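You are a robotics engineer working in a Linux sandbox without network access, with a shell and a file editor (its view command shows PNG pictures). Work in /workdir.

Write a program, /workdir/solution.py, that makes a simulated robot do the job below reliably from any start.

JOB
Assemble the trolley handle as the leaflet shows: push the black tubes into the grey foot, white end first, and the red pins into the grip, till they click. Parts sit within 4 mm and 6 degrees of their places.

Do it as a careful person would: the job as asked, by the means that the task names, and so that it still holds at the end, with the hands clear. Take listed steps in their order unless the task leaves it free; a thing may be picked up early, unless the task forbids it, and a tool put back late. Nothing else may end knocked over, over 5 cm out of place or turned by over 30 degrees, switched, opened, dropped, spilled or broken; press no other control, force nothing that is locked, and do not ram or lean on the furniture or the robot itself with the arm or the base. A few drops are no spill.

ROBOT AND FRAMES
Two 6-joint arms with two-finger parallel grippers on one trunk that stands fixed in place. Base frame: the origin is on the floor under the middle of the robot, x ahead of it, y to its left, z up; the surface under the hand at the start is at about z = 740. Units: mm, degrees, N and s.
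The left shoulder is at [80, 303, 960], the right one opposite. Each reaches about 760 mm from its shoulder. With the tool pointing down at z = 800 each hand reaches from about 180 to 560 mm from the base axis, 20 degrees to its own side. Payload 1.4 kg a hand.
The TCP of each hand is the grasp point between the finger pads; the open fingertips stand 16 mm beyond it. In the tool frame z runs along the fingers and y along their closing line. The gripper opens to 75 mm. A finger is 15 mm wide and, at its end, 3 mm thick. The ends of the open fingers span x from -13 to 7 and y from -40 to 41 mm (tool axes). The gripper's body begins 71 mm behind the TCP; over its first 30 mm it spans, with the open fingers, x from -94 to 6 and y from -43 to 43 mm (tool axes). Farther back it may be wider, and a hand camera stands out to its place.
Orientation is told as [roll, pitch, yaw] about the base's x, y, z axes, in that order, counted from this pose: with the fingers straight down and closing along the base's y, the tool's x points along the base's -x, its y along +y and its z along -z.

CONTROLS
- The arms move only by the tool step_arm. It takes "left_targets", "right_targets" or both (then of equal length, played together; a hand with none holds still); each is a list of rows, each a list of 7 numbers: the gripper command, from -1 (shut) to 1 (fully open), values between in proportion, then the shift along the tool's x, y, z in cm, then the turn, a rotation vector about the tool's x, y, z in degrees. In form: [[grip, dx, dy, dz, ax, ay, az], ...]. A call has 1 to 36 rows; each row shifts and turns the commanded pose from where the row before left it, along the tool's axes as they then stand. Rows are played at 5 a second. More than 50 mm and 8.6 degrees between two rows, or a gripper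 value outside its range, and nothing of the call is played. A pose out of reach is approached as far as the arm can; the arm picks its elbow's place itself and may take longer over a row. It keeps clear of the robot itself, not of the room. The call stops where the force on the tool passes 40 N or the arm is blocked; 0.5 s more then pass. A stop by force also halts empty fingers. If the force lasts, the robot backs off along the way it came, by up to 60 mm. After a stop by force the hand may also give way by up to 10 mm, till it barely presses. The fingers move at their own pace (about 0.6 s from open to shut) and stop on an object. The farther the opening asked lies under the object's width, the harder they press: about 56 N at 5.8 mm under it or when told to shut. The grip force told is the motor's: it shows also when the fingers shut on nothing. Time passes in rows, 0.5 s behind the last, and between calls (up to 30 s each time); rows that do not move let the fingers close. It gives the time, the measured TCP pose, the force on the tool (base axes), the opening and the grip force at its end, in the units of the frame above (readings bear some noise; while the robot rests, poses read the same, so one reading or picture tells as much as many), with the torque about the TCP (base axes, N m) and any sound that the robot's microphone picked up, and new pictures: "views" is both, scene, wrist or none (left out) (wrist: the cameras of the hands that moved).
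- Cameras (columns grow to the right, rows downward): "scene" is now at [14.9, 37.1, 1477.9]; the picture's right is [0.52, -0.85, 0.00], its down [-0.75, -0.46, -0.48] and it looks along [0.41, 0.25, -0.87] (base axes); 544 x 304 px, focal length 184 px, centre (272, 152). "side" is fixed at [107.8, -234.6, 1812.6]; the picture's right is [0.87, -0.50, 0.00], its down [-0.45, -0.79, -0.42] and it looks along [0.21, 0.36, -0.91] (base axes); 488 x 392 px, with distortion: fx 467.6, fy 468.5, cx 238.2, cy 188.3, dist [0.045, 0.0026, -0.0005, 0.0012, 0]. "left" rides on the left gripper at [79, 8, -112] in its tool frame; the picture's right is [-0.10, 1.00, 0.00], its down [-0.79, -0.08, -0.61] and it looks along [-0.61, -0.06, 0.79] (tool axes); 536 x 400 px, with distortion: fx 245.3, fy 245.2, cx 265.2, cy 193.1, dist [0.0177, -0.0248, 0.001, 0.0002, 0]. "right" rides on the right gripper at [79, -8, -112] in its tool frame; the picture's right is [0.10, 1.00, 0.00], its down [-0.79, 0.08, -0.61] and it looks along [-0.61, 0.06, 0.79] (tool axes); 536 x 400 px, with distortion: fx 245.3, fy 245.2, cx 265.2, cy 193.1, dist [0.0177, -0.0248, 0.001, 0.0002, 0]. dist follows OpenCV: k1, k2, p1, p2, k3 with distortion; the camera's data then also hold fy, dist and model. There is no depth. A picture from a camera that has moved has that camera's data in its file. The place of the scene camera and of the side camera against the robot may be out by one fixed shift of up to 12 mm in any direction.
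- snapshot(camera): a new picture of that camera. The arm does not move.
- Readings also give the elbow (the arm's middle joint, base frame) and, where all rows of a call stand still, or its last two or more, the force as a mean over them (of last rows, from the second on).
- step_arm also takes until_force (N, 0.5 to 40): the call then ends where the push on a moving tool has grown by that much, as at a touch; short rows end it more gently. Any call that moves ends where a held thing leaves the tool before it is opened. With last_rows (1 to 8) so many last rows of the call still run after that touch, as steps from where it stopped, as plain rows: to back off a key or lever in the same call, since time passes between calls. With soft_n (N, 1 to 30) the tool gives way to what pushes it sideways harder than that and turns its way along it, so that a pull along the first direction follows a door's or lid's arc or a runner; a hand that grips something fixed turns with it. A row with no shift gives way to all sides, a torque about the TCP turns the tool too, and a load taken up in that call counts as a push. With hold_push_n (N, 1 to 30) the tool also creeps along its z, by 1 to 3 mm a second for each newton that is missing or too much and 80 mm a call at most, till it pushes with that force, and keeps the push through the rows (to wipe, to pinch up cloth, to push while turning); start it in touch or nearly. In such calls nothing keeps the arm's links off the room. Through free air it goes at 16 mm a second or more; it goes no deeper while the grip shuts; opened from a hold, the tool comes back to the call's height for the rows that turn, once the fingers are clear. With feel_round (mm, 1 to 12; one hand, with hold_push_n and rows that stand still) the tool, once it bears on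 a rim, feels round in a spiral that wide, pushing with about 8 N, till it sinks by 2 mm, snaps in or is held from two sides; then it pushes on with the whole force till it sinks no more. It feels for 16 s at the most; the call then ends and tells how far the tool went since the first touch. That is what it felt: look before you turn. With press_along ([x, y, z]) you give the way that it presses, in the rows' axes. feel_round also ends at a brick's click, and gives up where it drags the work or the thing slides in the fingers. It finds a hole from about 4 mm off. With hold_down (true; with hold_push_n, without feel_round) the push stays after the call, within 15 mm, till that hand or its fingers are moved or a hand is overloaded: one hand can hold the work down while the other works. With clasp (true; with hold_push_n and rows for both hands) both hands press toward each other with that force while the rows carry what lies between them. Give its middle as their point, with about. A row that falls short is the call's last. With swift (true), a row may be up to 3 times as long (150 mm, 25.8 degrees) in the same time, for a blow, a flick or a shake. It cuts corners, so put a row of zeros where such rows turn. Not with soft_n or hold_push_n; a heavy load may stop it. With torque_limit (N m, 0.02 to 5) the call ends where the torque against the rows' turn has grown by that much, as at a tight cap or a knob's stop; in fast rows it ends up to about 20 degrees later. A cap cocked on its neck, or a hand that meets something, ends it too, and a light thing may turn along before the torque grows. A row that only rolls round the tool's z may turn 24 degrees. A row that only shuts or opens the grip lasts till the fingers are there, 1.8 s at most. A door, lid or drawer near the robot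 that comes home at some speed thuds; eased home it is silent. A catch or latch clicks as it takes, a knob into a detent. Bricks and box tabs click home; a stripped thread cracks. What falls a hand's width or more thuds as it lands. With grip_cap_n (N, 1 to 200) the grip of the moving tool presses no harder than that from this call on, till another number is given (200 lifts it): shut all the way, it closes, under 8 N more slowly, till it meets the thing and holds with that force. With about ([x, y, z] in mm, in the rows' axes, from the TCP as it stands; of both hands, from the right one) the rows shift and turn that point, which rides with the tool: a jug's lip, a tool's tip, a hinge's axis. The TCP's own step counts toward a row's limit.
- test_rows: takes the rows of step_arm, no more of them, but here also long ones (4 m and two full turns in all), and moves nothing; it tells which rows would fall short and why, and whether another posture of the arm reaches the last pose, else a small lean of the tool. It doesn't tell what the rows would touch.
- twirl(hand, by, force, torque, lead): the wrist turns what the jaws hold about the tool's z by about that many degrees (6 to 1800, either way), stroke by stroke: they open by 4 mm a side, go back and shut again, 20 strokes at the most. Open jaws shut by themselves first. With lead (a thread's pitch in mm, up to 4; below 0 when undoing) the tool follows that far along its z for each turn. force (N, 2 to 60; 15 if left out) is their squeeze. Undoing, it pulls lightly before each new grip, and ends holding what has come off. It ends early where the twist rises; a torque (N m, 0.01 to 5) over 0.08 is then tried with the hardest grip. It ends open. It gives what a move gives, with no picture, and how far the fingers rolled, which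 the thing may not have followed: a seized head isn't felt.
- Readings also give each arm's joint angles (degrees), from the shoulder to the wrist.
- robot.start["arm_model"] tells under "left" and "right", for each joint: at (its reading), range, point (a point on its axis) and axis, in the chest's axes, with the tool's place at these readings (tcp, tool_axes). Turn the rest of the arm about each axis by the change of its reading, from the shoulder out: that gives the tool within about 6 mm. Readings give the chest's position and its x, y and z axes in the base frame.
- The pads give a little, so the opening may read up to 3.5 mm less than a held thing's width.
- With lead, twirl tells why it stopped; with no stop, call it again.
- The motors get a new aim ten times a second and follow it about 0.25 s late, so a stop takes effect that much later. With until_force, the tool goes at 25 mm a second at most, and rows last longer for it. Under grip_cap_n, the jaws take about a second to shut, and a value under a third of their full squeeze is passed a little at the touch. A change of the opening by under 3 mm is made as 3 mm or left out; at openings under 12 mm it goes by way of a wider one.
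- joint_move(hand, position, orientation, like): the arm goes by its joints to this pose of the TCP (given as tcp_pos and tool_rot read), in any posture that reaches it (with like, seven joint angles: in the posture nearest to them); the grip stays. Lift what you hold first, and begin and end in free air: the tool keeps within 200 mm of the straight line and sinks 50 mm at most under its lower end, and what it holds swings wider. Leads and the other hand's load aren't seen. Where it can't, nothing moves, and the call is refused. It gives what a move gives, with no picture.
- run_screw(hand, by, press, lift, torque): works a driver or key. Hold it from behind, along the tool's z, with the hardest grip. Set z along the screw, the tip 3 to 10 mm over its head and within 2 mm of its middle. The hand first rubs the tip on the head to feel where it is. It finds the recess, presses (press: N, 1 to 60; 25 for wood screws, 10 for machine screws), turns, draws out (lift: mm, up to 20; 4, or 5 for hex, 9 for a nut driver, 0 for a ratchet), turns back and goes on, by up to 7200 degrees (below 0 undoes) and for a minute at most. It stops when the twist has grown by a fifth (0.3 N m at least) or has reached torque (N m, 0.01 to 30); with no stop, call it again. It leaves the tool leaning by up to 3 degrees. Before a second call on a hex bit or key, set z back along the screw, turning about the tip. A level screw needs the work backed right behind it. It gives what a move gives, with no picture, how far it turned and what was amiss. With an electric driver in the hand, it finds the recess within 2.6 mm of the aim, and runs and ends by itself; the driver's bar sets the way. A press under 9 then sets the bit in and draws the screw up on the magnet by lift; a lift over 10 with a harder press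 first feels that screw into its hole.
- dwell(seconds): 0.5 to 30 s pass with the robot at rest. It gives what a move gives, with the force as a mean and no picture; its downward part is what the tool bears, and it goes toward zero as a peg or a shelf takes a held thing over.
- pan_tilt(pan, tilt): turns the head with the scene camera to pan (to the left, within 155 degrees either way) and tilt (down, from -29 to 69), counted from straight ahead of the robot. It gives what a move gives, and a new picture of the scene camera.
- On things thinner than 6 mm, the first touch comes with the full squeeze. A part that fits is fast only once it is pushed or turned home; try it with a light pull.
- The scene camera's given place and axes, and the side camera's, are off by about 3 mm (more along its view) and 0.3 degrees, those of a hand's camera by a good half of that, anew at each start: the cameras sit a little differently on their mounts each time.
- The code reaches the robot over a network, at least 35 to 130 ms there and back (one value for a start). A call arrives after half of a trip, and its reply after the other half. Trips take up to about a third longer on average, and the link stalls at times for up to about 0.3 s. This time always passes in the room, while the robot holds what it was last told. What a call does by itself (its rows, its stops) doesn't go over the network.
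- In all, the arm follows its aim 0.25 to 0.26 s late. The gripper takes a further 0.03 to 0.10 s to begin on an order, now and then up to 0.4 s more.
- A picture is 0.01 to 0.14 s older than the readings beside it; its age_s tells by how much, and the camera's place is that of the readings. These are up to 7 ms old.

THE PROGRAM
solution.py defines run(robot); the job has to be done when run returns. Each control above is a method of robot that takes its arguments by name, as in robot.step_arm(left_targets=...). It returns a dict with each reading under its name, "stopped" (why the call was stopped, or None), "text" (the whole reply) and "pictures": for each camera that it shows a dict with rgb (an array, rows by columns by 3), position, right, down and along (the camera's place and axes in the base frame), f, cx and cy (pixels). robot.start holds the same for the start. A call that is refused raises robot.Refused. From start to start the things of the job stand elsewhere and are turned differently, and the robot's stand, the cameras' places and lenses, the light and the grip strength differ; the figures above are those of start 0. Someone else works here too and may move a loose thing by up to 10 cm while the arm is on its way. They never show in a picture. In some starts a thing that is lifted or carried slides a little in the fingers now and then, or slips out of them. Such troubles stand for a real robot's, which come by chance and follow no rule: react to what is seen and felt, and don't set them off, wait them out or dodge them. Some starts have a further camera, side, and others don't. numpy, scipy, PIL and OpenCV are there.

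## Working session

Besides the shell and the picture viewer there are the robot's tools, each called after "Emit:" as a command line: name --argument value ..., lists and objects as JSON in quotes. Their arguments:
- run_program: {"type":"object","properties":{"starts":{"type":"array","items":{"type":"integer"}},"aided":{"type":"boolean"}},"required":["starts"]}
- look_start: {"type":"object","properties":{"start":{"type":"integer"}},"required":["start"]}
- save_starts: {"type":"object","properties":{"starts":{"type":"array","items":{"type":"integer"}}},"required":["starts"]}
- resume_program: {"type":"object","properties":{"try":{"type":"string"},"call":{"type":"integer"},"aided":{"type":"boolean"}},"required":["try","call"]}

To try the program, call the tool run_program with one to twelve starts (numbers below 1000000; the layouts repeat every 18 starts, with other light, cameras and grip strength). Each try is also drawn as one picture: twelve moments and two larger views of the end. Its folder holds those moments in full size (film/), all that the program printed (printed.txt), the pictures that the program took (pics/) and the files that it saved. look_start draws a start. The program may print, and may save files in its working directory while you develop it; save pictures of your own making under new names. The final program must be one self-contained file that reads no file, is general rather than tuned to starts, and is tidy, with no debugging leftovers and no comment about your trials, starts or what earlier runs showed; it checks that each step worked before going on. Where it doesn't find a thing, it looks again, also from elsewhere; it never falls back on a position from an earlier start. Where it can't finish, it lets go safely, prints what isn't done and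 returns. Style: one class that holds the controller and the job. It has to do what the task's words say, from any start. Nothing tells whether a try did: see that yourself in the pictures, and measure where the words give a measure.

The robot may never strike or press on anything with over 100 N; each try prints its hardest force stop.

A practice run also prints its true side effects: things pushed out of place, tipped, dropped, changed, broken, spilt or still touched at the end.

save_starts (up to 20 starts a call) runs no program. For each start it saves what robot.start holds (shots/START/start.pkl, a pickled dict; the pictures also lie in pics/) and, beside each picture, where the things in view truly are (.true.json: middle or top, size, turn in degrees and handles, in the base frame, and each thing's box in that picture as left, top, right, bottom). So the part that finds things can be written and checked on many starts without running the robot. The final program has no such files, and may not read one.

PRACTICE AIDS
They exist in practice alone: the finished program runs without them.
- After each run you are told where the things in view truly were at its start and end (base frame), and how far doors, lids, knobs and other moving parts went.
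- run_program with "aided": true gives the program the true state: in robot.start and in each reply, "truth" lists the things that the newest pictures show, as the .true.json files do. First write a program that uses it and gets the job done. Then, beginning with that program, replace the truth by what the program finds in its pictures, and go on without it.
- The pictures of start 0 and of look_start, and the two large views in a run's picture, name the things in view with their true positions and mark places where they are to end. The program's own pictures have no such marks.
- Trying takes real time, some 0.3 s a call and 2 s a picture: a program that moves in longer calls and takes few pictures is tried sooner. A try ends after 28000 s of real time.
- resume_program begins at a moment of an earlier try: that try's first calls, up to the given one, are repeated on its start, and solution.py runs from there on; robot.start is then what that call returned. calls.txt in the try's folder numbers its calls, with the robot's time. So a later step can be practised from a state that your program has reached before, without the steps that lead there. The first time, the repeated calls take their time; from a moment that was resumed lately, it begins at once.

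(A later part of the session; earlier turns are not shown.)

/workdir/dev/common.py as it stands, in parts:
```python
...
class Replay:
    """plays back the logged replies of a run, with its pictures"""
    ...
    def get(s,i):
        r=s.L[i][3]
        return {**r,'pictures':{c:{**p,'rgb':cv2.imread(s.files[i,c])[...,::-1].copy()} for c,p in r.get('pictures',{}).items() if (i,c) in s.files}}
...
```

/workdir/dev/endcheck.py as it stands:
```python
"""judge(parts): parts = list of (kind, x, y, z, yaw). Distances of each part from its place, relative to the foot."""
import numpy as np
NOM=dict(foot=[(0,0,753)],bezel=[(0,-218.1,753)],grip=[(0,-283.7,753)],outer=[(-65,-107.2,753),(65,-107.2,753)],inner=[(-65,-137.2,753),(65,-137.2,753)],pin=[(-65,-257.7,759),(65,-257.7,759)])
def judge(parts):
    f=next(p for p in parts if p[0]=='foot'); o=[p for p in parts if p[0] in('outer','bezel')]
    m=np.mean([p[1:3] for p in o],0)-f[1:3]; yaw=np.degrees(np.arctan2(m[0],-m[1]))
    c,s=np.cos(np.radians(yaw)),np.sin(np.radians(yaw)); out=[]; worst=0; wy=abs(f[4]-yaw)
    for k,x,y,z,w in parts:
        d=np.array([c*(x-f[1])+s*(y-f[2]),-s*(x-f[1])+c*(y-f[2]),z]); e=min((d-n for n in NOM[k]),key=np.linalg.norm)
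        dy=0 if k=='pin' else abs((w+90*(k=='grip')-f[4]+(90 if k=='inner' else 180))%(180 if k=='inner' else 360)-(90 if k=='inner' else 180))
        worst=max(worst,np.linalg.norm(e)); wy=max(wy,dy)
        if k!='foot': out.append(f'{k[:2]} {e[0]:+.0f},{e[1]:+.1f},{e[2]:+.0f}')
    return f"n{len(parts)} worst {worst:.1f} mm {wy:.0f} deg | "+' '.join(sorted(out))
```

```bash
cd /workdir && sed -n '/def part_shapes/,$p' src/b_shapes.py | cut -c1-160; python3 - <<'E'
exec(open('/workdir/dev/common.py').read())
R=Replay('051_start247')
for i,l in enumerate(R.L):
    if l[0] in (322,326,337,347,374,671,680,683,686) and l[3].get('pictures'):
        sys.stdout.write(f"{l[0]} {[R.files.get((i,c),'').split('/')[-1] for c in l[3]['pictures']]}\n")
E
```

```text
def part_shapes():
    foot = [rounded(88, 9.5, 20, 13, 2.3)] + web(-14.3, 9.5, 12)
    bezel = web(-15, 10.5, 11)
    arc = np.radians(np.arange(0, 91, 15))
    corners = [(s * (65.4 + 15 * np.cos(a)), -24 - 15 * np.sin(a), z) for s in (-1, 1) for a in arc for z in (-13, 13)]
    grip = [np.vstack([corners, block((-80.4, 80.4), [-9.2], (-13, 13))]), block((-17, 17), (-42, -39), (-7, 7))]
    for x in (-SOCKET, SOCKET):
        foot += sleeve(x, [(-20, 16.8, 13), (9.5, 16.8, 13)], [(-20, 15.3, 11.4), (-17, 13.3, 9.3), (9.5, 13.3, 9.3)])
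        bezel += sleeve(x, [(-5.6, 16.8, 13), (15, 16.8, 13)], [(15, 15.3, 11.4), (12, 13.3, 9.3), (-5.6, 13.3, 9.3)])
        bezel += sleeve(x, [(-5.6, 18.8, 13), (-15, 18.8, 13)], [(-15, 12.8, 8.8), (-12, 10.8, 6.85), (-5.6, 10.8, 6.85)])
        grip += sleeve(x, [(-9.2, 15.4, 13), (39, 15.4, 13)], [(39, 12.8, 8.8), (36, 10.8, 6.85), (-9.2, 10.8, 6.85)])
    outer = sleeve(0, [(-115, 13, 9), (105, 13, 9)], [(-115, 11.5, 7.5), (105, 11.5, 7.5)])
    outer.append(np.vstack([block((-13, 13), (105, 111), (-9, 9)), block((-11.5, 11.5), [115], (-7.5, 7.5))]))
    seam = [((-13, 105, 9), (13, 105, 9), (0, 0, 1))] + [((13 * s, 105, -9), (13 * s, 105, 9), (s, 0, 0)) for s in (-1, 1)]
    inner = sleeve(0, [(-135, 10.5, 6.5), (135, 10.5, 6.5)], [(-135, 9.3, 5.3), (135, 9.3, 5.3)])
    pin = [turned((-15.5, 7.5), (-6, 7.5)), turned((-6, 3), (12.5, 3), (15.5, 1.7))]
    return dict(
        foot=make_shape(foot, (), [(-88, 88, 9.5, 20), (-81.8, 81.8, -14.3, 9.5),
                                   (-81.8, -48.2, -20, -14.3), (48.2, 81.8, -20, -14.3)], 13),
        bezel=make_shape(bezel, (), [(-83, 83, -15, 10.5), (-81.8, -48.2, 10.5, 15), (48.2, 81.8, 10.5, 15)], 13),
        grip=make_shape(grip, hole_rim(-SOCKET, 24.5, 13, 3.6) + hole_rim(SOCKET, 24.5, 13, 3.6),
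                        [(-79, 79, -39, -9.2), (-80.4, -49.6, -25, 39), (49.6, 80.4, -25, 39)], 13),
        outer=make_shape(outer, seam, [(-13, 13, -115, 115)], 9),
        inner=make_shape(inner, hole_rim(0, -120.5, 6.5, 3.6) + hole_rim(0, 120.5, 6.5, 3.6), [(-10.5, 10.5, -135, 135)], 6.5, 'silver'),
        pin=make_shape(pin, (), [(-7.5, 7.5, -15.5, -6), (-3, 3, -6, 15)], 7.5, 'red', 1.2),
        block=make_shape([block((-48, 48), (-22, 22), (-10, 10))], (), [(-48, 48, -22, 22)], 10, 'wood'))


def finger_solids(width):
    solids = []
    for s in (-1, 1):
        cuts = [block((6, far), (s * width / 2, s * (width / 2 + thick)), [z])
                for z, far, thick in ((16, -6, 3), (-9, -24, 9), (-48, -60, 25), (-56, -92, 26), (-69, -92, 26))]
        solids += [np.vstack(cuts[0:2]), np.vstack(cuts[1:3]), np.vstack(cuts[2:5])]
    return solids


PALM = [block((-94, 5), (-46, 46), (-101, -62)), block((-75, -13), (-31, 31), (-205, -101))]
UPPER_ARM = [(1, block((-32, 32), (-42, 42), (-35, 295))), (2, block((-98, 40), (-48, 48), (-40, 70)))]
LOWER_ARM = [(2, block((-95, -25), (-38, 38), (0, 280))), (3, block((-36, 36), (-42, 42), (-36, 108))),
             (6, block((62, 96), (-22, 22), (-140, -100))), (6, block((-15, 80), (-16, 16), (-150, -122)))]
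BASE_PLATE = block((-300, 157), (-428, 428), (801, 845))


def arm_solids(hand, q):
    """Upper arm, forearm, wrist and hand camera in the base frame."""
    frames = joint_frames(hand, q)
    return [apply(frames[k], solid) for k, solid in UPPER_ARM + LOWER_ARM]
326 ['371_right.png', '371_left.png']
337 ['382_right.png', '382_left.png']
347 ['393_right.png', '393_left.png']
374 ['421_right.png', '421_left.png']
671 ['728_right.png', '728_left.png']
686 ['743_right.png']
```

```bash
cd /workdir && ls && wc -l solution.py && diff <(cat src/*.py) <(cat tmp/src_051/*.py) && echo same
```

```text
dev
final.sh
mk.sh
nt.sh
pics
runs
shots
sm.sh
solution.py
src
start0
tmp
2150 solution.py
same
```

```bash
cd /workdir && cat src/h_job.py
```

```text
    # ---- where to build

    def lane(self, kind, x, site):
        """The ground that a part covers on its way to its seat, with room for the fingers."""
        (y, depth), (_, half, back, front) = SEATS[kind], np.abs(np.array(self.shapes[kind].boxes)).max(0)
        return apply(site, block((x - half - 22, x + half + 22), (y - depth - back - 45, y + front), (-13, 13)))

    def joining_holds(self, name, deep=False):
        """How the right hand holds a part to put it on: tubes from behind, with the camera looking along them."""
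        kind = kind_of(name)
        if kind in ('bezel', 'grip'):
            return self.holds(name, [place for place in PLACES[kind] if abs(place[0]) < 20], (0, 15, -15), (0,))
        if kind == 'pin':
            return self.holds(name, PLACES[kind][:1], (48,), (0,)) + self.holds(name, PLACES[kind][:1], (-35,), (180,))
        ys = (-90, -70, -45) if kind == 'outer' else (-118,) if deep else (15, -15, 45, -45)
        tilts = (20, 30, 10, 38) if deep and kind == 'inner' else (38, 30, 20, 10)
        holds = self.holds(name, [(0, y, 90, PLACES[kind][0][3]) for y in ys], tilts, (0,))
        for number, hold in enumerate(holds):
            hold.cost = 2 * (number // 4) + number % 4
        return holds

    def stations(self):
        """Where the hands have to go during the assembly: for each step the hand, and the poses that would do in the foot's frame."""
        steps = [('left', [pointing(x, 3, 7)]) for x in (-30, 30)]
        for kind, x in STEPS:
            name, (y, depth) = next(name for name in PARTS if kind_of(name) == kind), SEATS[kind]
            if kind == 'pin':
                G = self.joining_holds(name)[-1].G
                steps.append(('right', [shift(0, SEATS['grip'][0], 0) @ pin_seat(x, 35, spin) @ G for spin in range(0, 360, 15)]))
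                continue
            for gap, up, deep in [(0, 30, True), (depth + 25, 30, False)] + [(150, HOVER, True)] * (kind == 'inner'):
                steps.append(('right', [shift(x, y - gap, up) @ hold.G for hold in self.joining_holds(name, deep)[:3]]))
            if kind == 'outer':
                steps.append(('right', [shift(x, y, 15) @ G for G in self.pressing_holds(name)]))
        return [(hand, np.array(poses)) for hand, poses in steps]

    def choose_site(self):
        """The place for the foot from which both hands reach all that is to come, with little to clear away."""
        sites = np.array([flat(x, y, TABLE + 13, yaw)
                          for x in range(300, 561, 15) for y in range(-45, 391, 15) for yaw in range(-45, 46, 5)])
        stations = [(hand, poses, self.spare(hand, sites[:, None] @ poses)) for hand, poses in self.stations()]
        spare = np.min([spares.max(1) for _, _, spares in stations], 0)
        points = np.array([(x, y, 0, 1) for x in range(-95, 96, 19) for y in range(-515, 46, 14)]).T
        cells = cell_of(np.swapaxes(sites @ points, 1, 2))
        room = self.open_ground(PARTS)[cells].min(1)
        cost = np.maximum(25 - spare, 0) / 4 + np.maximum(35 - room, 0) / 8 + np.maximum(370 - sites[:, 0, 3], 0) / 25
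        cost += np.maximum(320 - (sites @ (-SOCKET, -245, 0, 1))[:, 0], 0) / 8
        cost += np.maximum(10 - room, 0) + np.maximum(8 - spare, 0) + 100 * ((spare < 4) | (room < 2))
        for name in PARTS[1:]:
            cost += grown(footprint(self.frames[name].shape, self.pose(name), np.zeros_like(self.table)), 6)[cells].max(1)
        world = self.surroundings(None, PARTS)
        for margin, k in product((12, 2), np.argsort(cost)[:(cost < 100).sum()]):
            if all(any(self.room(hand, T, 40, world) > margin for T in sites[k] @ poses[spares[k] > 4])
                   for hand, poses, spares in stations):
                return sites[k]
        raise Trouble('no room to build the handle')

    def lying_in(self, area):
        body = faces_of([area])
        return [name for name in PARTS[1:]
                if self.loose(name) and distance_to(body, apply(self.pose(name), self.frames[name].shape.skin)).min() < 0]

    def put_aside(self, name, area):
        """Move a part out of an area and out of the whole working zone. Tells whether there was a way."""
        T = self.pose(name)
        near = flat(T[0, 3], T[1, 3], 0, yaw_of(self.site) if kind_of(name) != 'pin' else -45)
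        spots = self.spots(name, near, [area, apply(self.site, block((-110, 110), (-530, 60), (-13, 13)))])
        soon = self.joining_holds(name) if kind_of(name) in ('inner', 'grip', 'pin') else ()
        return bool(soon) and self.relocate(name, spots, soon) or self.relocate(name, spots)

    def set_free(self, name):
        """Improve the lie of a part that no hand can take: drag it, or take its nearest neighbour away. Tells whether there was a way."""
        points = apply(self.pose(name), self.frames[name].shape.skin)
        area = block(*zip(points.min(0) - 120, points.max(0) + 120))
        others = sorted(set(self.lying_in(area)) - {name}, key=lambda other: self.apart(name, other))
        return self.drag(name) or any(self.put_aside(other, area) for other in others)

    def make_room(self, area, but=None):
        for name in self.lying_in(area):
            if name != but and not self.put_aside(name, area):
                self.set_free(name)
                raise Trouble('cannot move the %s out of the way' % name)

    def place_foot(self):
        self.site = self.choose_site()
        self.make_room(apply(self.site, block((-110, 110), (-45, 60), (-13, 13))))
        if not self.relocate('foot', self.site[None]):
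            self.set_free('foot')
            raise Trouble('cannot bring the foot to its place')

    def least_spare(self, sites):
        """For each of some poses of the foot, what the hands' joints have to spare at the worst step."""
        return np.min([self.spare(hand, sites[:, None] @ poses).max(1) for hand, poses in self.stations()], 0)

    def strayed(self):
        """Whether the foot is far off its site, or just far enough to put a step out of reach."""
        T, points = self.pose('foot'), [(0, 0, 0), (0, -150, 0)]
        return np.linalg.norm(apply(T, points) - apply(self.site, points), axis=1).max() > 30 or self.least_spare(T[None])[0] < 3.5

    def bring_back(self):
        """Return the work to its site, or to a handier one close by: the bare foot is carried, a longer piece is slid."""
        if self.loose('foot'):
            return self.place_foot()
        sites = np.array([shift(x, y) @ self.site @ turn('z', yaw) for x, y, yaw in product((0, -6, 6), (0, -6, 6), (0, -1.5, 1.5))])
        self.site = sites[np.minimum(self.least_spare(sites), 20).argmax()]
        points = np.vstack([apply(self.pose(name, 'foot'), self.frames[name].shape.skin) for name in self.members('foot')])
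        points = np.vstack([points, apply(inv(self.site) @ self.pose('foot'), points)])
        self.make_room(apply(self.site, block(*zip(points.min(0) - 10, points.max(0) + 10))))
        self.park('right')
        self.grasp('left', 'foot', self.holds('foot', PLACES['foot'][:3], (0, 12, -12), (0,)))
        self.move('left', self.tool_for('left', 'foot', shift(0, 0, 1) @ self.site), 4)
        self.release('left')
        self.look('left', self.members('foot'))

    def fetch(self, name, holds, staging):
        """Get a part into the right hand, by way of a place on the table where it cannot be taken as it lies."""
        keep_out = [apply(self.site, block((-85, 85), (-330, 20), (-13, 13)))] * (kind_of(name) == 'pin')
        for tries in range(5 if holds else 0):
            if self.best_hold('right', holds, self.pose(name), self.surroundings(None, [name])):
                self.park('left')
                self.grasp('right', name, holds)
                self.lift('right', name)
                return
            keep_out += [apply(self.pose(name), block((-15, 15), (-15, 15), [0]))] * (tries > 1)
            spots = self.spots(name, staging, keep_out)
            if not (self.relocate(name, spots, holds) or self.relocate(name, spots) or self.set_free(name)):
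                break
        self.frames[name].missed = self.reply['clock']
        raise Trouble('cannot get the %s into the right hand' % name)

    # ---- pushing parts together

    def seat(self, name, x, gap=0.0):
        """Where a part is to end on the line at x, or a gap short of that."""
        if kind_of(name) == 'pin':
            return self.pose('grip') @ pin_seat(x, gap, self.frames[name].spin)
        return self.pose('foot') @ shift(x, SEATS[kind_of(name)][0] - gap, 0)

    def nose(self, name):
        """The point, in a part's frame, that enters first."""
        return np.array([0, np.array(self.frames[name].shape.boxes)[:, 3].max(), 0])

    def offset(self, name, x):
        """Where a part's nose is against its seat: across, how far it has still to go, and up."""
        return (apply(inv(self.seat(name, x)) @ self.pose(name), self.nose(name)) - self.nose(name)) * (1, -1, 1)

    def brace(self, force):
        """The wrench with which the left hand holds the foot down."""
        anchor = self.frames['left'].anchor
        return wrench(anchor, anchor[:3, 3] + 3 * self.pose('foot')[:3, 1], (0, 0, -force))

    def steady(self, x):
        """Take hold of the foot with the left hand, near the line of the push, and press it level to the table."""
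        if self.holder('foot') != 'left':
            holds = self.holds('foot', [(x * share, 2.85, 0, 34.3) for share in (0.46, 0.3, 0)], (0, 12, -12), (0,))
            self.grasp('left', 'foot', [NS(**{**vars(hold), 'cost': abs(hold.G[0, 3] - x) / 5 + hold.cost}) for hold in holds])
            if self.strayed():
                raise Trouble('the foot has left its site')
            T = self.pose('foot')
            anchor = self.frames['left'].anchor = self.tool_for('left', 'foot', flat(T[0, 3], T[1, 3], TABLE + 13, yaw_of(T)))
            self.follow({'left': [anchor] * 7}, {'left': np.outer([0.2, 0.4, 0.6, 0.8, 1, 1, 1], self.brace(HOLD_DOWN))})
            self.loosen('foot', [0.3, 0.3, 1, 0.6, 0.6, 0.2])
            self.rest_on_table('foot')

    def watch(self, name):
        """Look at the work with the cameras of the hands that are on it."""
        if not self.gripped('right'):
            raise Trouble('the %s slipped out' % name)
        hands = HANDS[::-1]
        self.step({hand: [[self.grip[hand]] + [0.0] * 6] for hand in hands}, views='wrist')
        self.loosen('foot', [0.2, 0.2, 0.2, 0.1, 0.1, 0.1])
        self.rest_on_table('foot')
        for slack in (0.1 if kind_of(name) == 'pin' else 0.4, 3, 7):
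            self.slacken(name, slack, slack)
            for hand in hands:
                self.study(hand, self.members('foot') + [name])
            if self.frames[name].missed < self.reply['clock'] or self.frames[name].seen == self.reply['clock']:
                break

    def aim(self, name, x, gap, aside):
        """Bring the part in the right hand in line with its seat, but for a small offset across and up."""
        began = self.reply['clock']
        for _ in range(4):
            self.watch(name)
            goal = self.seat(name, x, gap) @ shift(aside[0], 0, aside[1])
            corners = self.nose(name) + block((-SOCKET, SOCKET) if x == 0 else [0], [0], [0])
            error = np.linalg.norm((apply(inv(goal) @ self.pose(name), corners) - corners) * (1, 0.3, 1), axis=1).max()
            if error < 0.9:
                break
            T = self.tool_for('right', name, goal)
            self.move('right', T, 4)
            self.settle('right', T, apply(self.pose(name, 'right'), self.nose(name)), 0.8)
        if self.frames[base_of(name)].seen < began:
            self.frames['foot'].missed = self.reply['clock']
            raise Trouble('the %s is not where it was' % base_of(name))
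        if min(error, np.linalg.norm(self.offset(name, x)[::2] - aside)) > 4.5:
            raise Trouble('the %s does not come into line' % name)

    def press(self, T, line, stroke, force, skew=(0, 0)):
        """Lead the right hand on from T along the y of a line; its push rises and eases off, and the left hand bears against it."""
        point, way, push = line[:3, 3], line[:3, 1], line[:3, :3] @ (skew[0], 1, skew[1])
        rise = np.linspace(0, 1, int(np.clip(max(abs(stroke), force) / 3, 4, 22)) + 1)[1:]
        forces = force * np.r_[rise, 1, 1, 1, np.linspace(1, 0, 2 + int(force / 4))[1:]]
        ways = {'right': [shift(*way * stroke * min((k + 1) / len(rise), 1)) @ T for k in range(len(forces))]}
        pushes = {'right': [wrench(T, point, force * push) for T, force in zip(ways['right'], forces)]}
        if self.holder('foot') == 'left':
            anchor = self.frames['left'].anchor
            ways['left'] = [anchor] * len(forces)
            pushes['left'] = [wrench(anchor, point, -0.6 * force * way) + self.brace(HOLD_DOWN + 0.4 * force) for force in forces]
        self.follow(ways, pushes)

    def shove(self, name, x, gap, force, aside=(0, 0)):
        """Lead the held part along its line to a gap from its seat. Gives how far it went."""
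        start = self.offset(name, x)[1]
        line = self.seat(name, x, start) @ shift(aside[0], 0, aside[1])
        self.press(self.tool_for('right', name, line), line, start - gap, force)
        self.slacken(name, *((0.1, 0.5) if kind_of(name) == 'pin' else (0.3, 1.2)))
        return start - self.offset(name, x)[1]

    def engage(self, name, x):
        """Find the mouth with the part's nose and enter it.

        A tube is aimed high, since the soft wrist dips it at a touch; the bezel and the grip glide in on the table.
        """
        depth, high = SEATS[kind_of(name)][1], dict(outer=1.5, inner=0.8, pin=0).get(kind_of(name), 3)
        firm, least = (4, 5.5) if kind_of(name) == 'pin' else (0.8, 8.5)
        for across, up in ((0, 0), (0, 0), (0, 1.5), (1.5, 0), (-1.5, 0), (0, -1.5), (1.5, 1.5), (-1.5, 1.5), (1.5, -1.5), (-1.5, -1.5)):
            self.aim(name, x, depth + 4, (across, high + up * (x != 0)))
            for way_in, force in ((3, 0), (8, 0.3), (14, firm)):
                height = up - 2 if x == 0 else (up + high) * (force == 0)
                self.shove(name, x, depth - way_in, force, (across, height))
                if self.offset(name, x)[1] > depth - way_in + 5.5:
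                    break
            self.watch(name)
            offset = self.offset(name, x)
            if offset[1] < depth - least and np.abs(offset[::2]).max() < 3:
                self.frames[name].line, self.frames['right'].burden, self.snapped = x, None, False
                return
            self.shove(name, x, depth + 6, 0)
        raise Trouble('the %s does not find its way in' % name)

    def slide(self, name, x, goal):
        """Push an entered part on to about a gap from its seat, no harder than it takes."""
        force = 1.5
        while self.offset(name, x)[1] > goal + 5:
            if force > 17:
                raise Trouble('the %s sticks' % name)
            step = min(self.offset(name, x)[1] - goal, 45)
            if self.shove(name, x, self.offset(name, x)[1] - step, force) < step / 2:
                force += 3
                self.watch(name)

    def push_home(self, name, x):
        """Press a part that has no latch till it goes no farther."""
        for force in (4, 7, 9, 11):
            if self.shove(name, x, min(self.offset(name, x)[1] - 2, 0), force) < 1 and force > 4:
                break

    def pressing_holds(self, name):
        """Where the shut fingertips go to press: into a black tube's open end, or onto a pin's head."""
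        if kind_of(name) == 'pin':
            return [shift(0, -15.5, 0) @ turn('y', spin) @ turn('x', -90) @ turn('y', -tilt) @ shift(-5 * (tilt > 0), 0, -16)
                    for tilt in (0, 12, 22, 32) for spin in range(0, 360, 30)]
        return [pointing(0, -110, 0, 90 + swing, tilt) @ turn('z', roll) @ shift(0, 0, -16)
                for tilt in (55, 50, 45) for swing, roll in ((0, 90), (-12, 85), (-24, 80))]

    def snap_home(self, name, x):
        """Press a black tube or a pin from behind till it snaps in: harder each time, and against any drift of the fingertips."""
        thing, world = self.frames[name], self.surroundings('right', [name])
        ways = [(min(self.spare('right', self.pose(name) @ G), 20) - number / 10, G) for number, G in enumerate(self.pressing_holds(name))
                if self.room('right', self.seat(name, x) @ G, 0, world) > 4]
        self.set_jaws('right', 0)
        for spare, G in sorted(ways, key=lambda way: -way[0])[:9]:
            behind = shift(0, 0, 12) @ self.pose(name) @ shift(0, -25, 0) @ G
            route = spare > 2 and self.way_to('right', behind)
            if route:
                break
        else:
            self.make_room(apply(self.seat(name, x), block((-50, 130), (-260, -115), (-13, 13))))
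            raise Trouble('no way to press the %s' % name)
        self.travel('right', behind, route)
        skew = np.array([0, -0.07 * (kind_of(name) == 'outer')])
        for force in np.add((18, 23, 27, 31) if kind_of(name) == 'outer' else (13, 18, 24, 30), thing.stiff):
            for gap in (14, 11, 0):
                if self.look('right', self.members(name)).clock == thing.missed:
                    raise Trouble('the %s is not where it was' % name)
                T = self.pose(name) @ shift(0, -gap, 0) @ G
                self.move('right', T, 5)
                if gap:
                    self.settle('right', T, (0, 0, 16))
            line = shift(*apply(T, (0, 0, 16)) - self.seat(name, x)[:3, 3]) @ self.seat(name, x)
            try:
                self.press(T, line, max(self.offset(name, x)[1], 2), force, skew)
            finally:
                if self.snapped:
                    self.mount(name, self.seat(name, x), [0.2, 0.3, 0.2, 0.1, 0.1, 0.1])
                    thing.home = True
            skew -= np.clip(apply(inv(line) @ self.pose('right'), (0, 0, 16))[::2] / 80, -0.08, 0.08)
            self.move('right', self.pose(name) @ shift(0, -16, 0) @ G, 5)
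            if self.snapped:
                return self.move('right', shift(0, 0, 30) @ self.pose('right'))
            self.loosen(name, [0, 2, 0, 0, 0, 0])
        thing.stiff = min(thing.stiff + 2.5, 5)
        raise Trouble('the %s does not snap in' % name)

    def doubt_work(self):
        """Allow for the joined parts having given a little, so that the next pictures can set them right."""
        for name in self.members('foot'):
            if self.frames[name].line is not None:
                self.loosen(name, [0.4, 1.2, 0.2, 0.1, 0.1, 0.6 if self.frames[name].line == 0 else 0.1])

    def review(self, name):
        """Look how far an entered part is from its seat, on its worse side. One that is not on its line counts as loose again."""
        thing = self.frames[name]
        for yaw, doubt in ((45, 3), (0, 8), (80, 15)):
            self.loosen(name, [0, doubt, 0, 0, 0, doubt / 4 * (thing.line == 0)])
            rear = apply(self.pose(name), (0, np.array(thing.shape.boxes)[:, 2].min() + 15, 0))
            view = self.peek('right', rear, yaw, 190, self.members(name))
            if view and thing.seen == view.clock:
                return self.offset(name, thing.line)[1] + SOCKET * abs(self.pose(name, 'foot')[1, 0]) * (thing.line == 0)
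            self.doubt_work()
            if self.frames['foot'].seen < self.reply['clock']:
                self.frames['foot'].missed = self.reply['clock']
                self.search(['foot'])
        self.attach(name, None)
        thing.line, thing.home, thing.dropped, thing.missed = None, False, True, self.reply['clock']
        raise Trouble('the %s is not on its line' % name)

    def reaching(self, name, x, start, end, deep=False):
        """The holds with which the right hand can lead a part from one gap to another, at a cost where they barely can."""
        way = np.array([shift(0, 0, up) @ self.seat(name, x, gap) for gap, up in ((start, 25 * (not deep)), (end, 0), (end, HOVER))])
        holds = self.joining_holds(name, deep)
        for hold in holds:
            hold.spare = self.spare('right', way @ hold.G)
            hold.cost += max(20 - hold.spare.min(), 0) / 2
        return [hold for hold in holds if hold.spare[:2].min() > 3]

    def enter(self, name, x):
        """Bring a tube, the bezel or the grip, and start it on its way."""
        kind, (y, depth) = kind_of(name), SEATS[kind_of(name)]
        self.make_room(self.lane(kind, x, self.pose('foot')), name)
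        self.fetch(name, self.reaching(name, x, depth + 20, depth - 30), self.seat(name, x, depth + 30))
        self.travel('right', self.tool_for('right', name, shift(0, 0, 25) @ self.seat(name, x, depth + (55 if kind == 'outer' else 20))))
        self.check_hold('right', name)
        self.steady(x)
        self.move('right', self.tool_for('right', name, shift(0, 0, 4) @ self.seat(name, x, depth + 15)))
        self.engage(name, x)
        self.slide(name, x, self.frames['right'].hold.G[1, 3] + y - SEATS['bezel'][0] + 60 if kind == 'inner' else 2)

    def best_spin(self, name, x, G):
        """How a pin held at G is best turned about its axis on its way into a hole: a rating, negative if no turn will do, and the turn."""
        world, ways = self.surroundings(None, [name]), [(-1, 0)]
        for spin in range(0, 360, 10):
            tools = self.pose('grip') @ np.array([pin_seat(x, gap, spin) for gap in (8, 30, 55)]) @ G
            spare = self.spare('right', tools).min()
            if spare > 3:
                room = min(self.room('right', T, 13, world) for T in tools)
                ways.append((min(spare, 30) / 5 + min(room, 8) - 100 * (room < 2), spin))
        return max(ways)

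    def enter_pin(self, name, x):
        """Stand a pin in its hole in the grip, deep enough to pass the silver tube's wall. The left camera watches its tip."""
        thing, T, holds = self.frames[name], self.pose(name), self.joining_holds(name)
        for hold in holds:
            hold.cost = 14 - self.best_spin(name, x, hold.G)[0]
        self.fetch(name, [hold for hold in holds if hold.cost < 14], flat(T[0, 3], T[1, 3], 0, -70))
        rating, thing.spin = self.best_spin(name, x, self.pose('right', name))
        if rating < 0:
            raise Trouble('no way to stand the %s in its hole' % name)
        self.travel('right', self.tool_for('right', name, self.seat(name, x, 55)))
        self.check_hold('right', name)
        self.move('right', self.tool_for('right', name, self.seat(name, x, 32)), 6)
        self.set_jaws('left', 0)
        self.loosen(name, [0.3, 0.3, 0.3, 2, 0, 2], shift(0, -10, 0))
        self.doubt_work()
        for distance in (190, 230, 280):
            if self.peek('left', self.seat(name, x, 5)[:3, 3], -40, distance, self.members('foot') + [name], 40, 35):
                break
        self.engage(name, x)
        self.slide(name, x, 6)
        self.doubt_work()

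    def join(self, name, x):
        """Put a part in its place and see that it is home. One that has no latch is pushed again unless it clearly is."""
        thing, kind = self.frames[name], kind_of(name)
        latches = kind in ('outer', 'pin')
        if thing.line is None:
            (self.enter_pin if kind == 'pin' else self.enter)(name, x)
            if x != 0:
                self.release('right')
        else:
            gap = self.review(name)
            if (thing.home and gap < 2.5) if latches else -3 < gap < 1:
                return
        if kind == 'pin':
            self.park('left')
            return self.snap_home(name, x)
        self.steady(x)
        if latches:
            self.snap_home(name, x)
        else:
            if self.holder(name) != 'right':
                self.grasp('right', name, self.reaching(name, x, 0, 0, True))
                self.slide(name, x, 8)
            self.push_home(name, x)
            self.release('right')
        self.release('left')
        if not latches and self.review(name) > (3 if kind == 'grip' else 4):
            raise Trouble('the %s is not home' % name)
```

```bash
cd /workdir && cat tmp/eng.py && python3 tmp/eng.py bezel | tail -40
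```

```text
import glob,re,sys,numpy as np,collections
num=lambda s:[float(v) for v in s.split()]
data=collections.defaultdict(list)
for f in sorted(glob.glob('runs/04[2-9]*/notes.txt')+glob.glob('runs/05*/notes.txt')):
    cur=None
    for l in open(f):
        m=re.match(r'\[\d+ \d+s\] (\w+) ?(\w+)?',l)
        if m:
            if cur: cur['ok']=m[1] in('slide',); data[cur['k']].append(cur); cur=None
            if m[1]=='engage': cur=dict(k=m[2],run=f[5:17],tries=[])
        m=re.match(r'shove (\d+) ([\d.]+) \[\d+\] off \[(.*?)\] rot \[(.*?)\]',l)
        if m and cur is not None:
            if m[2]=='0.3': cur['tries'].append(dict(goal=int(m[1]),off=num(m[3]),rot=num(m[4]),first=last))
            last=num(m[3])
for k,v in data.items(): print(k,len(v),sorted(collections.Counter(len(c['tries']) for c in v).items()))
k=sys.argv[1]
for c in data[k]:
    if len(c['tries'])>1: print(c['run'],c['ok'],' '.join(f"({t['first'][0]:.1f}>{t['off'][0]:.1f},{t['off'][1]:.0f})" for t in c['tries']))
print('first-try hits',np.sort([c['tries'][0]['first'][0] for c in data[k] if len(c['tries'])==1]))
outer 97 [(1, 92), (2, 4), (5, 1)]
bezel 49 [(1, 42), (2, 1), (5, 4), (10, 2)]
inner 93 [(1, 93)]
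grip 46 [(1, 42), (5, 3), (6, 1)]
pin 92 [(1, 72), (2, 11), (3, 5), (4, 1), (6, 1), (7, 1), (10, 1)]
043_start180 True (-0.8>-0.5,16) (1.8>1.2,19) (1.0>1.2,19) (2.4>1.5,19) (-0.8>-1.8,14)
043_start183 True (1.1>0.8,19) (0.6>0.6,18) (0.8>0.9,18) (3.2>3.2,18) (-0.5>-1.5,11)
043_start189 True (0.6>0.8,20) (0.2>-1.3,13)
050_start231 True (0.7>-0.7,17) (0.4>0.1,20) (-0.3>-0.1,17) (3.0>4.0,18) (-1.2>-2.0,14)
050_start234 True (3.2>2.4,19) (1.7>0.5,18) (0.8>-0.6,14) (2.0>2.0,17) (-0.2>-0.9,11)
051_start247 False (0.1>-0.8,15) (1.0>1.3,18) (1.4>1.5,18) (3.0>2.7,18) (0.3>-0.0,18) (1.0>1.3,18) (2.5>2.8,19) (-0.5>-0.2,18) (2.4>2.6,18) (0.2>0.3,18)
051_start247 False (1.1>1.3,19) (0.5>0.4,19) (1.1>1.5,18) (2.4>2.4,18) (-0.1>-0.2,18) (0.4>0.6,18) (2.7>3.2,17) (-0.2>-0.5,18) (3.4>3.1,18) (0.8>0.2,18)
first-try hits [-0.4 -0.4 -0.4 -0.2 -0.2 -0.1 -0.1 -0.1 -0.1 -0.  -0.   0.1  0.1  0.1
  0.2  0.3  0.3  0.3  0.3  0.4  0.4  0.4  0.4  0.4  0.4  0.5  0.6  0.6
  0.7  0.7  0.8  0.9  0.9  0.9  0.9  1.   1.   1.1  1.1  1.1  1.2  1.7]
```

```bash
cd /workdir && python3 tmp/eng.py grip | tail -40; cat tmp/e051.py; cat dev/sheet.py
```

```text
outer 97 [(1, 92), (2, 4), (5, 1)]
bezel 49 [(1, 42), (2, 1), (5, 4), (10, 2)]
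inner 93 [(1, 93)]
grip 46 [(1, 42), (5, 3), (6, 1)]
pin 92 [(1, 72), (2, 11), (3, 5), (4, 1), (6, 1), (7, 1), (10, 1)]
042_start28/ True (3.8>4.8,28) (-0.1>1.5,28) (1.3>2.1,25) (3.4>3.5,29) (-0.7>-0.5,28) (0.3>1.0,26)
043_start188 True (1.0>1.4,27) (1.4>1.7,28) (1.4>1.2,28) (3.2>3.3,29) (-1.4>-0.2,24)
051_start241 True (1.1>1.2,23) (1.5>1.4,27) (0.8>1.5,27) (4.9>5.0,28) (0.5>0.2,23)
051_start245 True (3.3>2.9,29) (1.8>2.8,29) (0.8>0.9,29) (1.3>2.3,30) (-2.6>0.1,22)
first-try hits [-2.1 -2.  -1.9 -1.8 -1.7 -1.5 -1.5 -1.4 -1.2 -1.2 -1.1 -1.1 -0.9 -0.9
 -0.8 -0.7 -0.6 -0.5 -0.5 -0.5 -0.4 -0.3 -0.3 -0.3 -0.2 -0.   0.   0.1
  0.2  0.2  0.2  0.2  0.4  0.4  0.6  0.8  1.   1.   1.2  1.3  1.5  1.9]
import sys; sys.path.insert(0,'/workdir/dev')
from endcheck import *
K=['foot','bezel','inner','inner','grip','outer','outer','pin','pin']
D={
236:"464 258 753 -4;447 41 753 -4;389 126 753 -4;518 116 753 -4;442 -25 753 -95;390 156 753 -4;520 146 753 -4;509 -4 760 0",
237:"494 243 753 -4;477 25 753 -4;548 101 753 -4;418 111 753 -4;473 -40 753 -94;550 131 753 -4;421 141 753 -4;410 -9 759 0;539 -19 760 0",
238:"443 284 753 1;445 65 753 1;380 147 753 1;510 148 753 1;446 2 753 -90;509 178 753 1;379 177 753 1;381 27 760 0;511 27 760 0",
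239:"384 326 753 2;393 108 753 2;325 186 753 3;455 192 753 3;397 44 753 -88;323 216 753 2;453 222 753 2;331 66 759 0;460 72 759 0",
240:"477 223 753 0;477 6 753 0;412 86 753 0;542 86 753 0;477 -60 753 -90;412 116 753 0;542 116 753 0;542 -35 759 0;412 -35 759 0",
241:"391 283 753 5;409 67 753 5;467 151 753 5;337 141 753 5;413 0 753 -86;465 182 753 5;335 171 753 5;347 21 760 0;476 31 759 0",
242:"441 275 753 -8;410 60 753 -8;357 149 753 -8;486 129 753 -8;401 -6 753 -99;361 179 753 -8;490 160 753 -8;340 29 759 0;469 10 759 0",
243:"459 266 753 -4;443 49 753 -4;384 134 753 -4;514 124 753 -4;438 -17 753 -94;386 164 753 -4;516 154 753 -4;505 4 760 0;375 13 760 0",
244:"389 330 753 0;390 113 753 0;455 193 753 0;325 193 753 0;390 47 753 -90;455 224 753 0;325 223 753 0;325 72 760 0;455 73 759 0",
245:"460 264 753 -3;449 46 753 -3;388 130 753 -3;518 123 753 -3;445 -19 753 -93;389 160 753 -3;519 154 753 -3;382 10 759 0;512 3 759 0",
246:"461 258 753 -5;442 41 753 -5;384 126 753 -5;514 115 753 -5;437 -24 753 -95;386 156 753 -5;516 145 753 -5;374 7 760 0;504 -5 759 0",
247:"418 321 753 0;419 102 753 0;354 182 753 0;484 184 753 0;420 37 753 -89;353 213 753 0;483 214 753 0;355 62 759 0;485 64 759 0"}
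for s,d in D.items(): print(s,judge([(k,*map(float,p.split())) for k,p in zip(K,d.split(';'))]))
import sys,cv2,numpy as np,glob,os
# usage: sheet.py out cols scale [rot] files...
out=sys.argv[1];cols=int(sys.argv[2]);sc=float(sys.argv[3]);fs=sys.argv[4:]
crop=None
if fs[0].startswith('crop='): crop=[int(v) for v in fs[0][5:].split(',')];fs=fs[1:]
ims=[]
for f in fs:
    i=cv2.imread(f)
    if crop: i=i[crop[1]:crop[3],crop[0]:crop[2]]
    g=float(os.environ.get('G',1))
    if g!=1: i=(255*(i/255.)**g).astype(np.uint8)
    if os.environ.get('ROT'): i=i[::-1,::-1]
    i=cv2.resize(i,None,fx=sc,fy=sc,interpolation=cv2.INTER_CUBIC if sc>1 else cv2.INTER_AREA)
    cv2.putText(i,os.path.basename(f)[:-4] if not os.environ.get('FULL') else f[-40:],(3,14),0,0.5,(0,255,255),1)
    ims.append(i)
H=max(i.shape[0] for i in ims);W=max(i.shape[1] for i in ims)
def pad(i):
    o=np.zeros((H,W,3),np.uint8);o[:i.shape[0],:i.shape[1]]=i;return o
ims=[pad(i) for i in ims]
while len(ims)%cols: ims.append(np.zeros((H,W,3),np.uint8))
cv2.imwrite(out,np.vstack([np.hstack(ims[r:r+cols]) for r in range(0,len(ims),cols)]))
```

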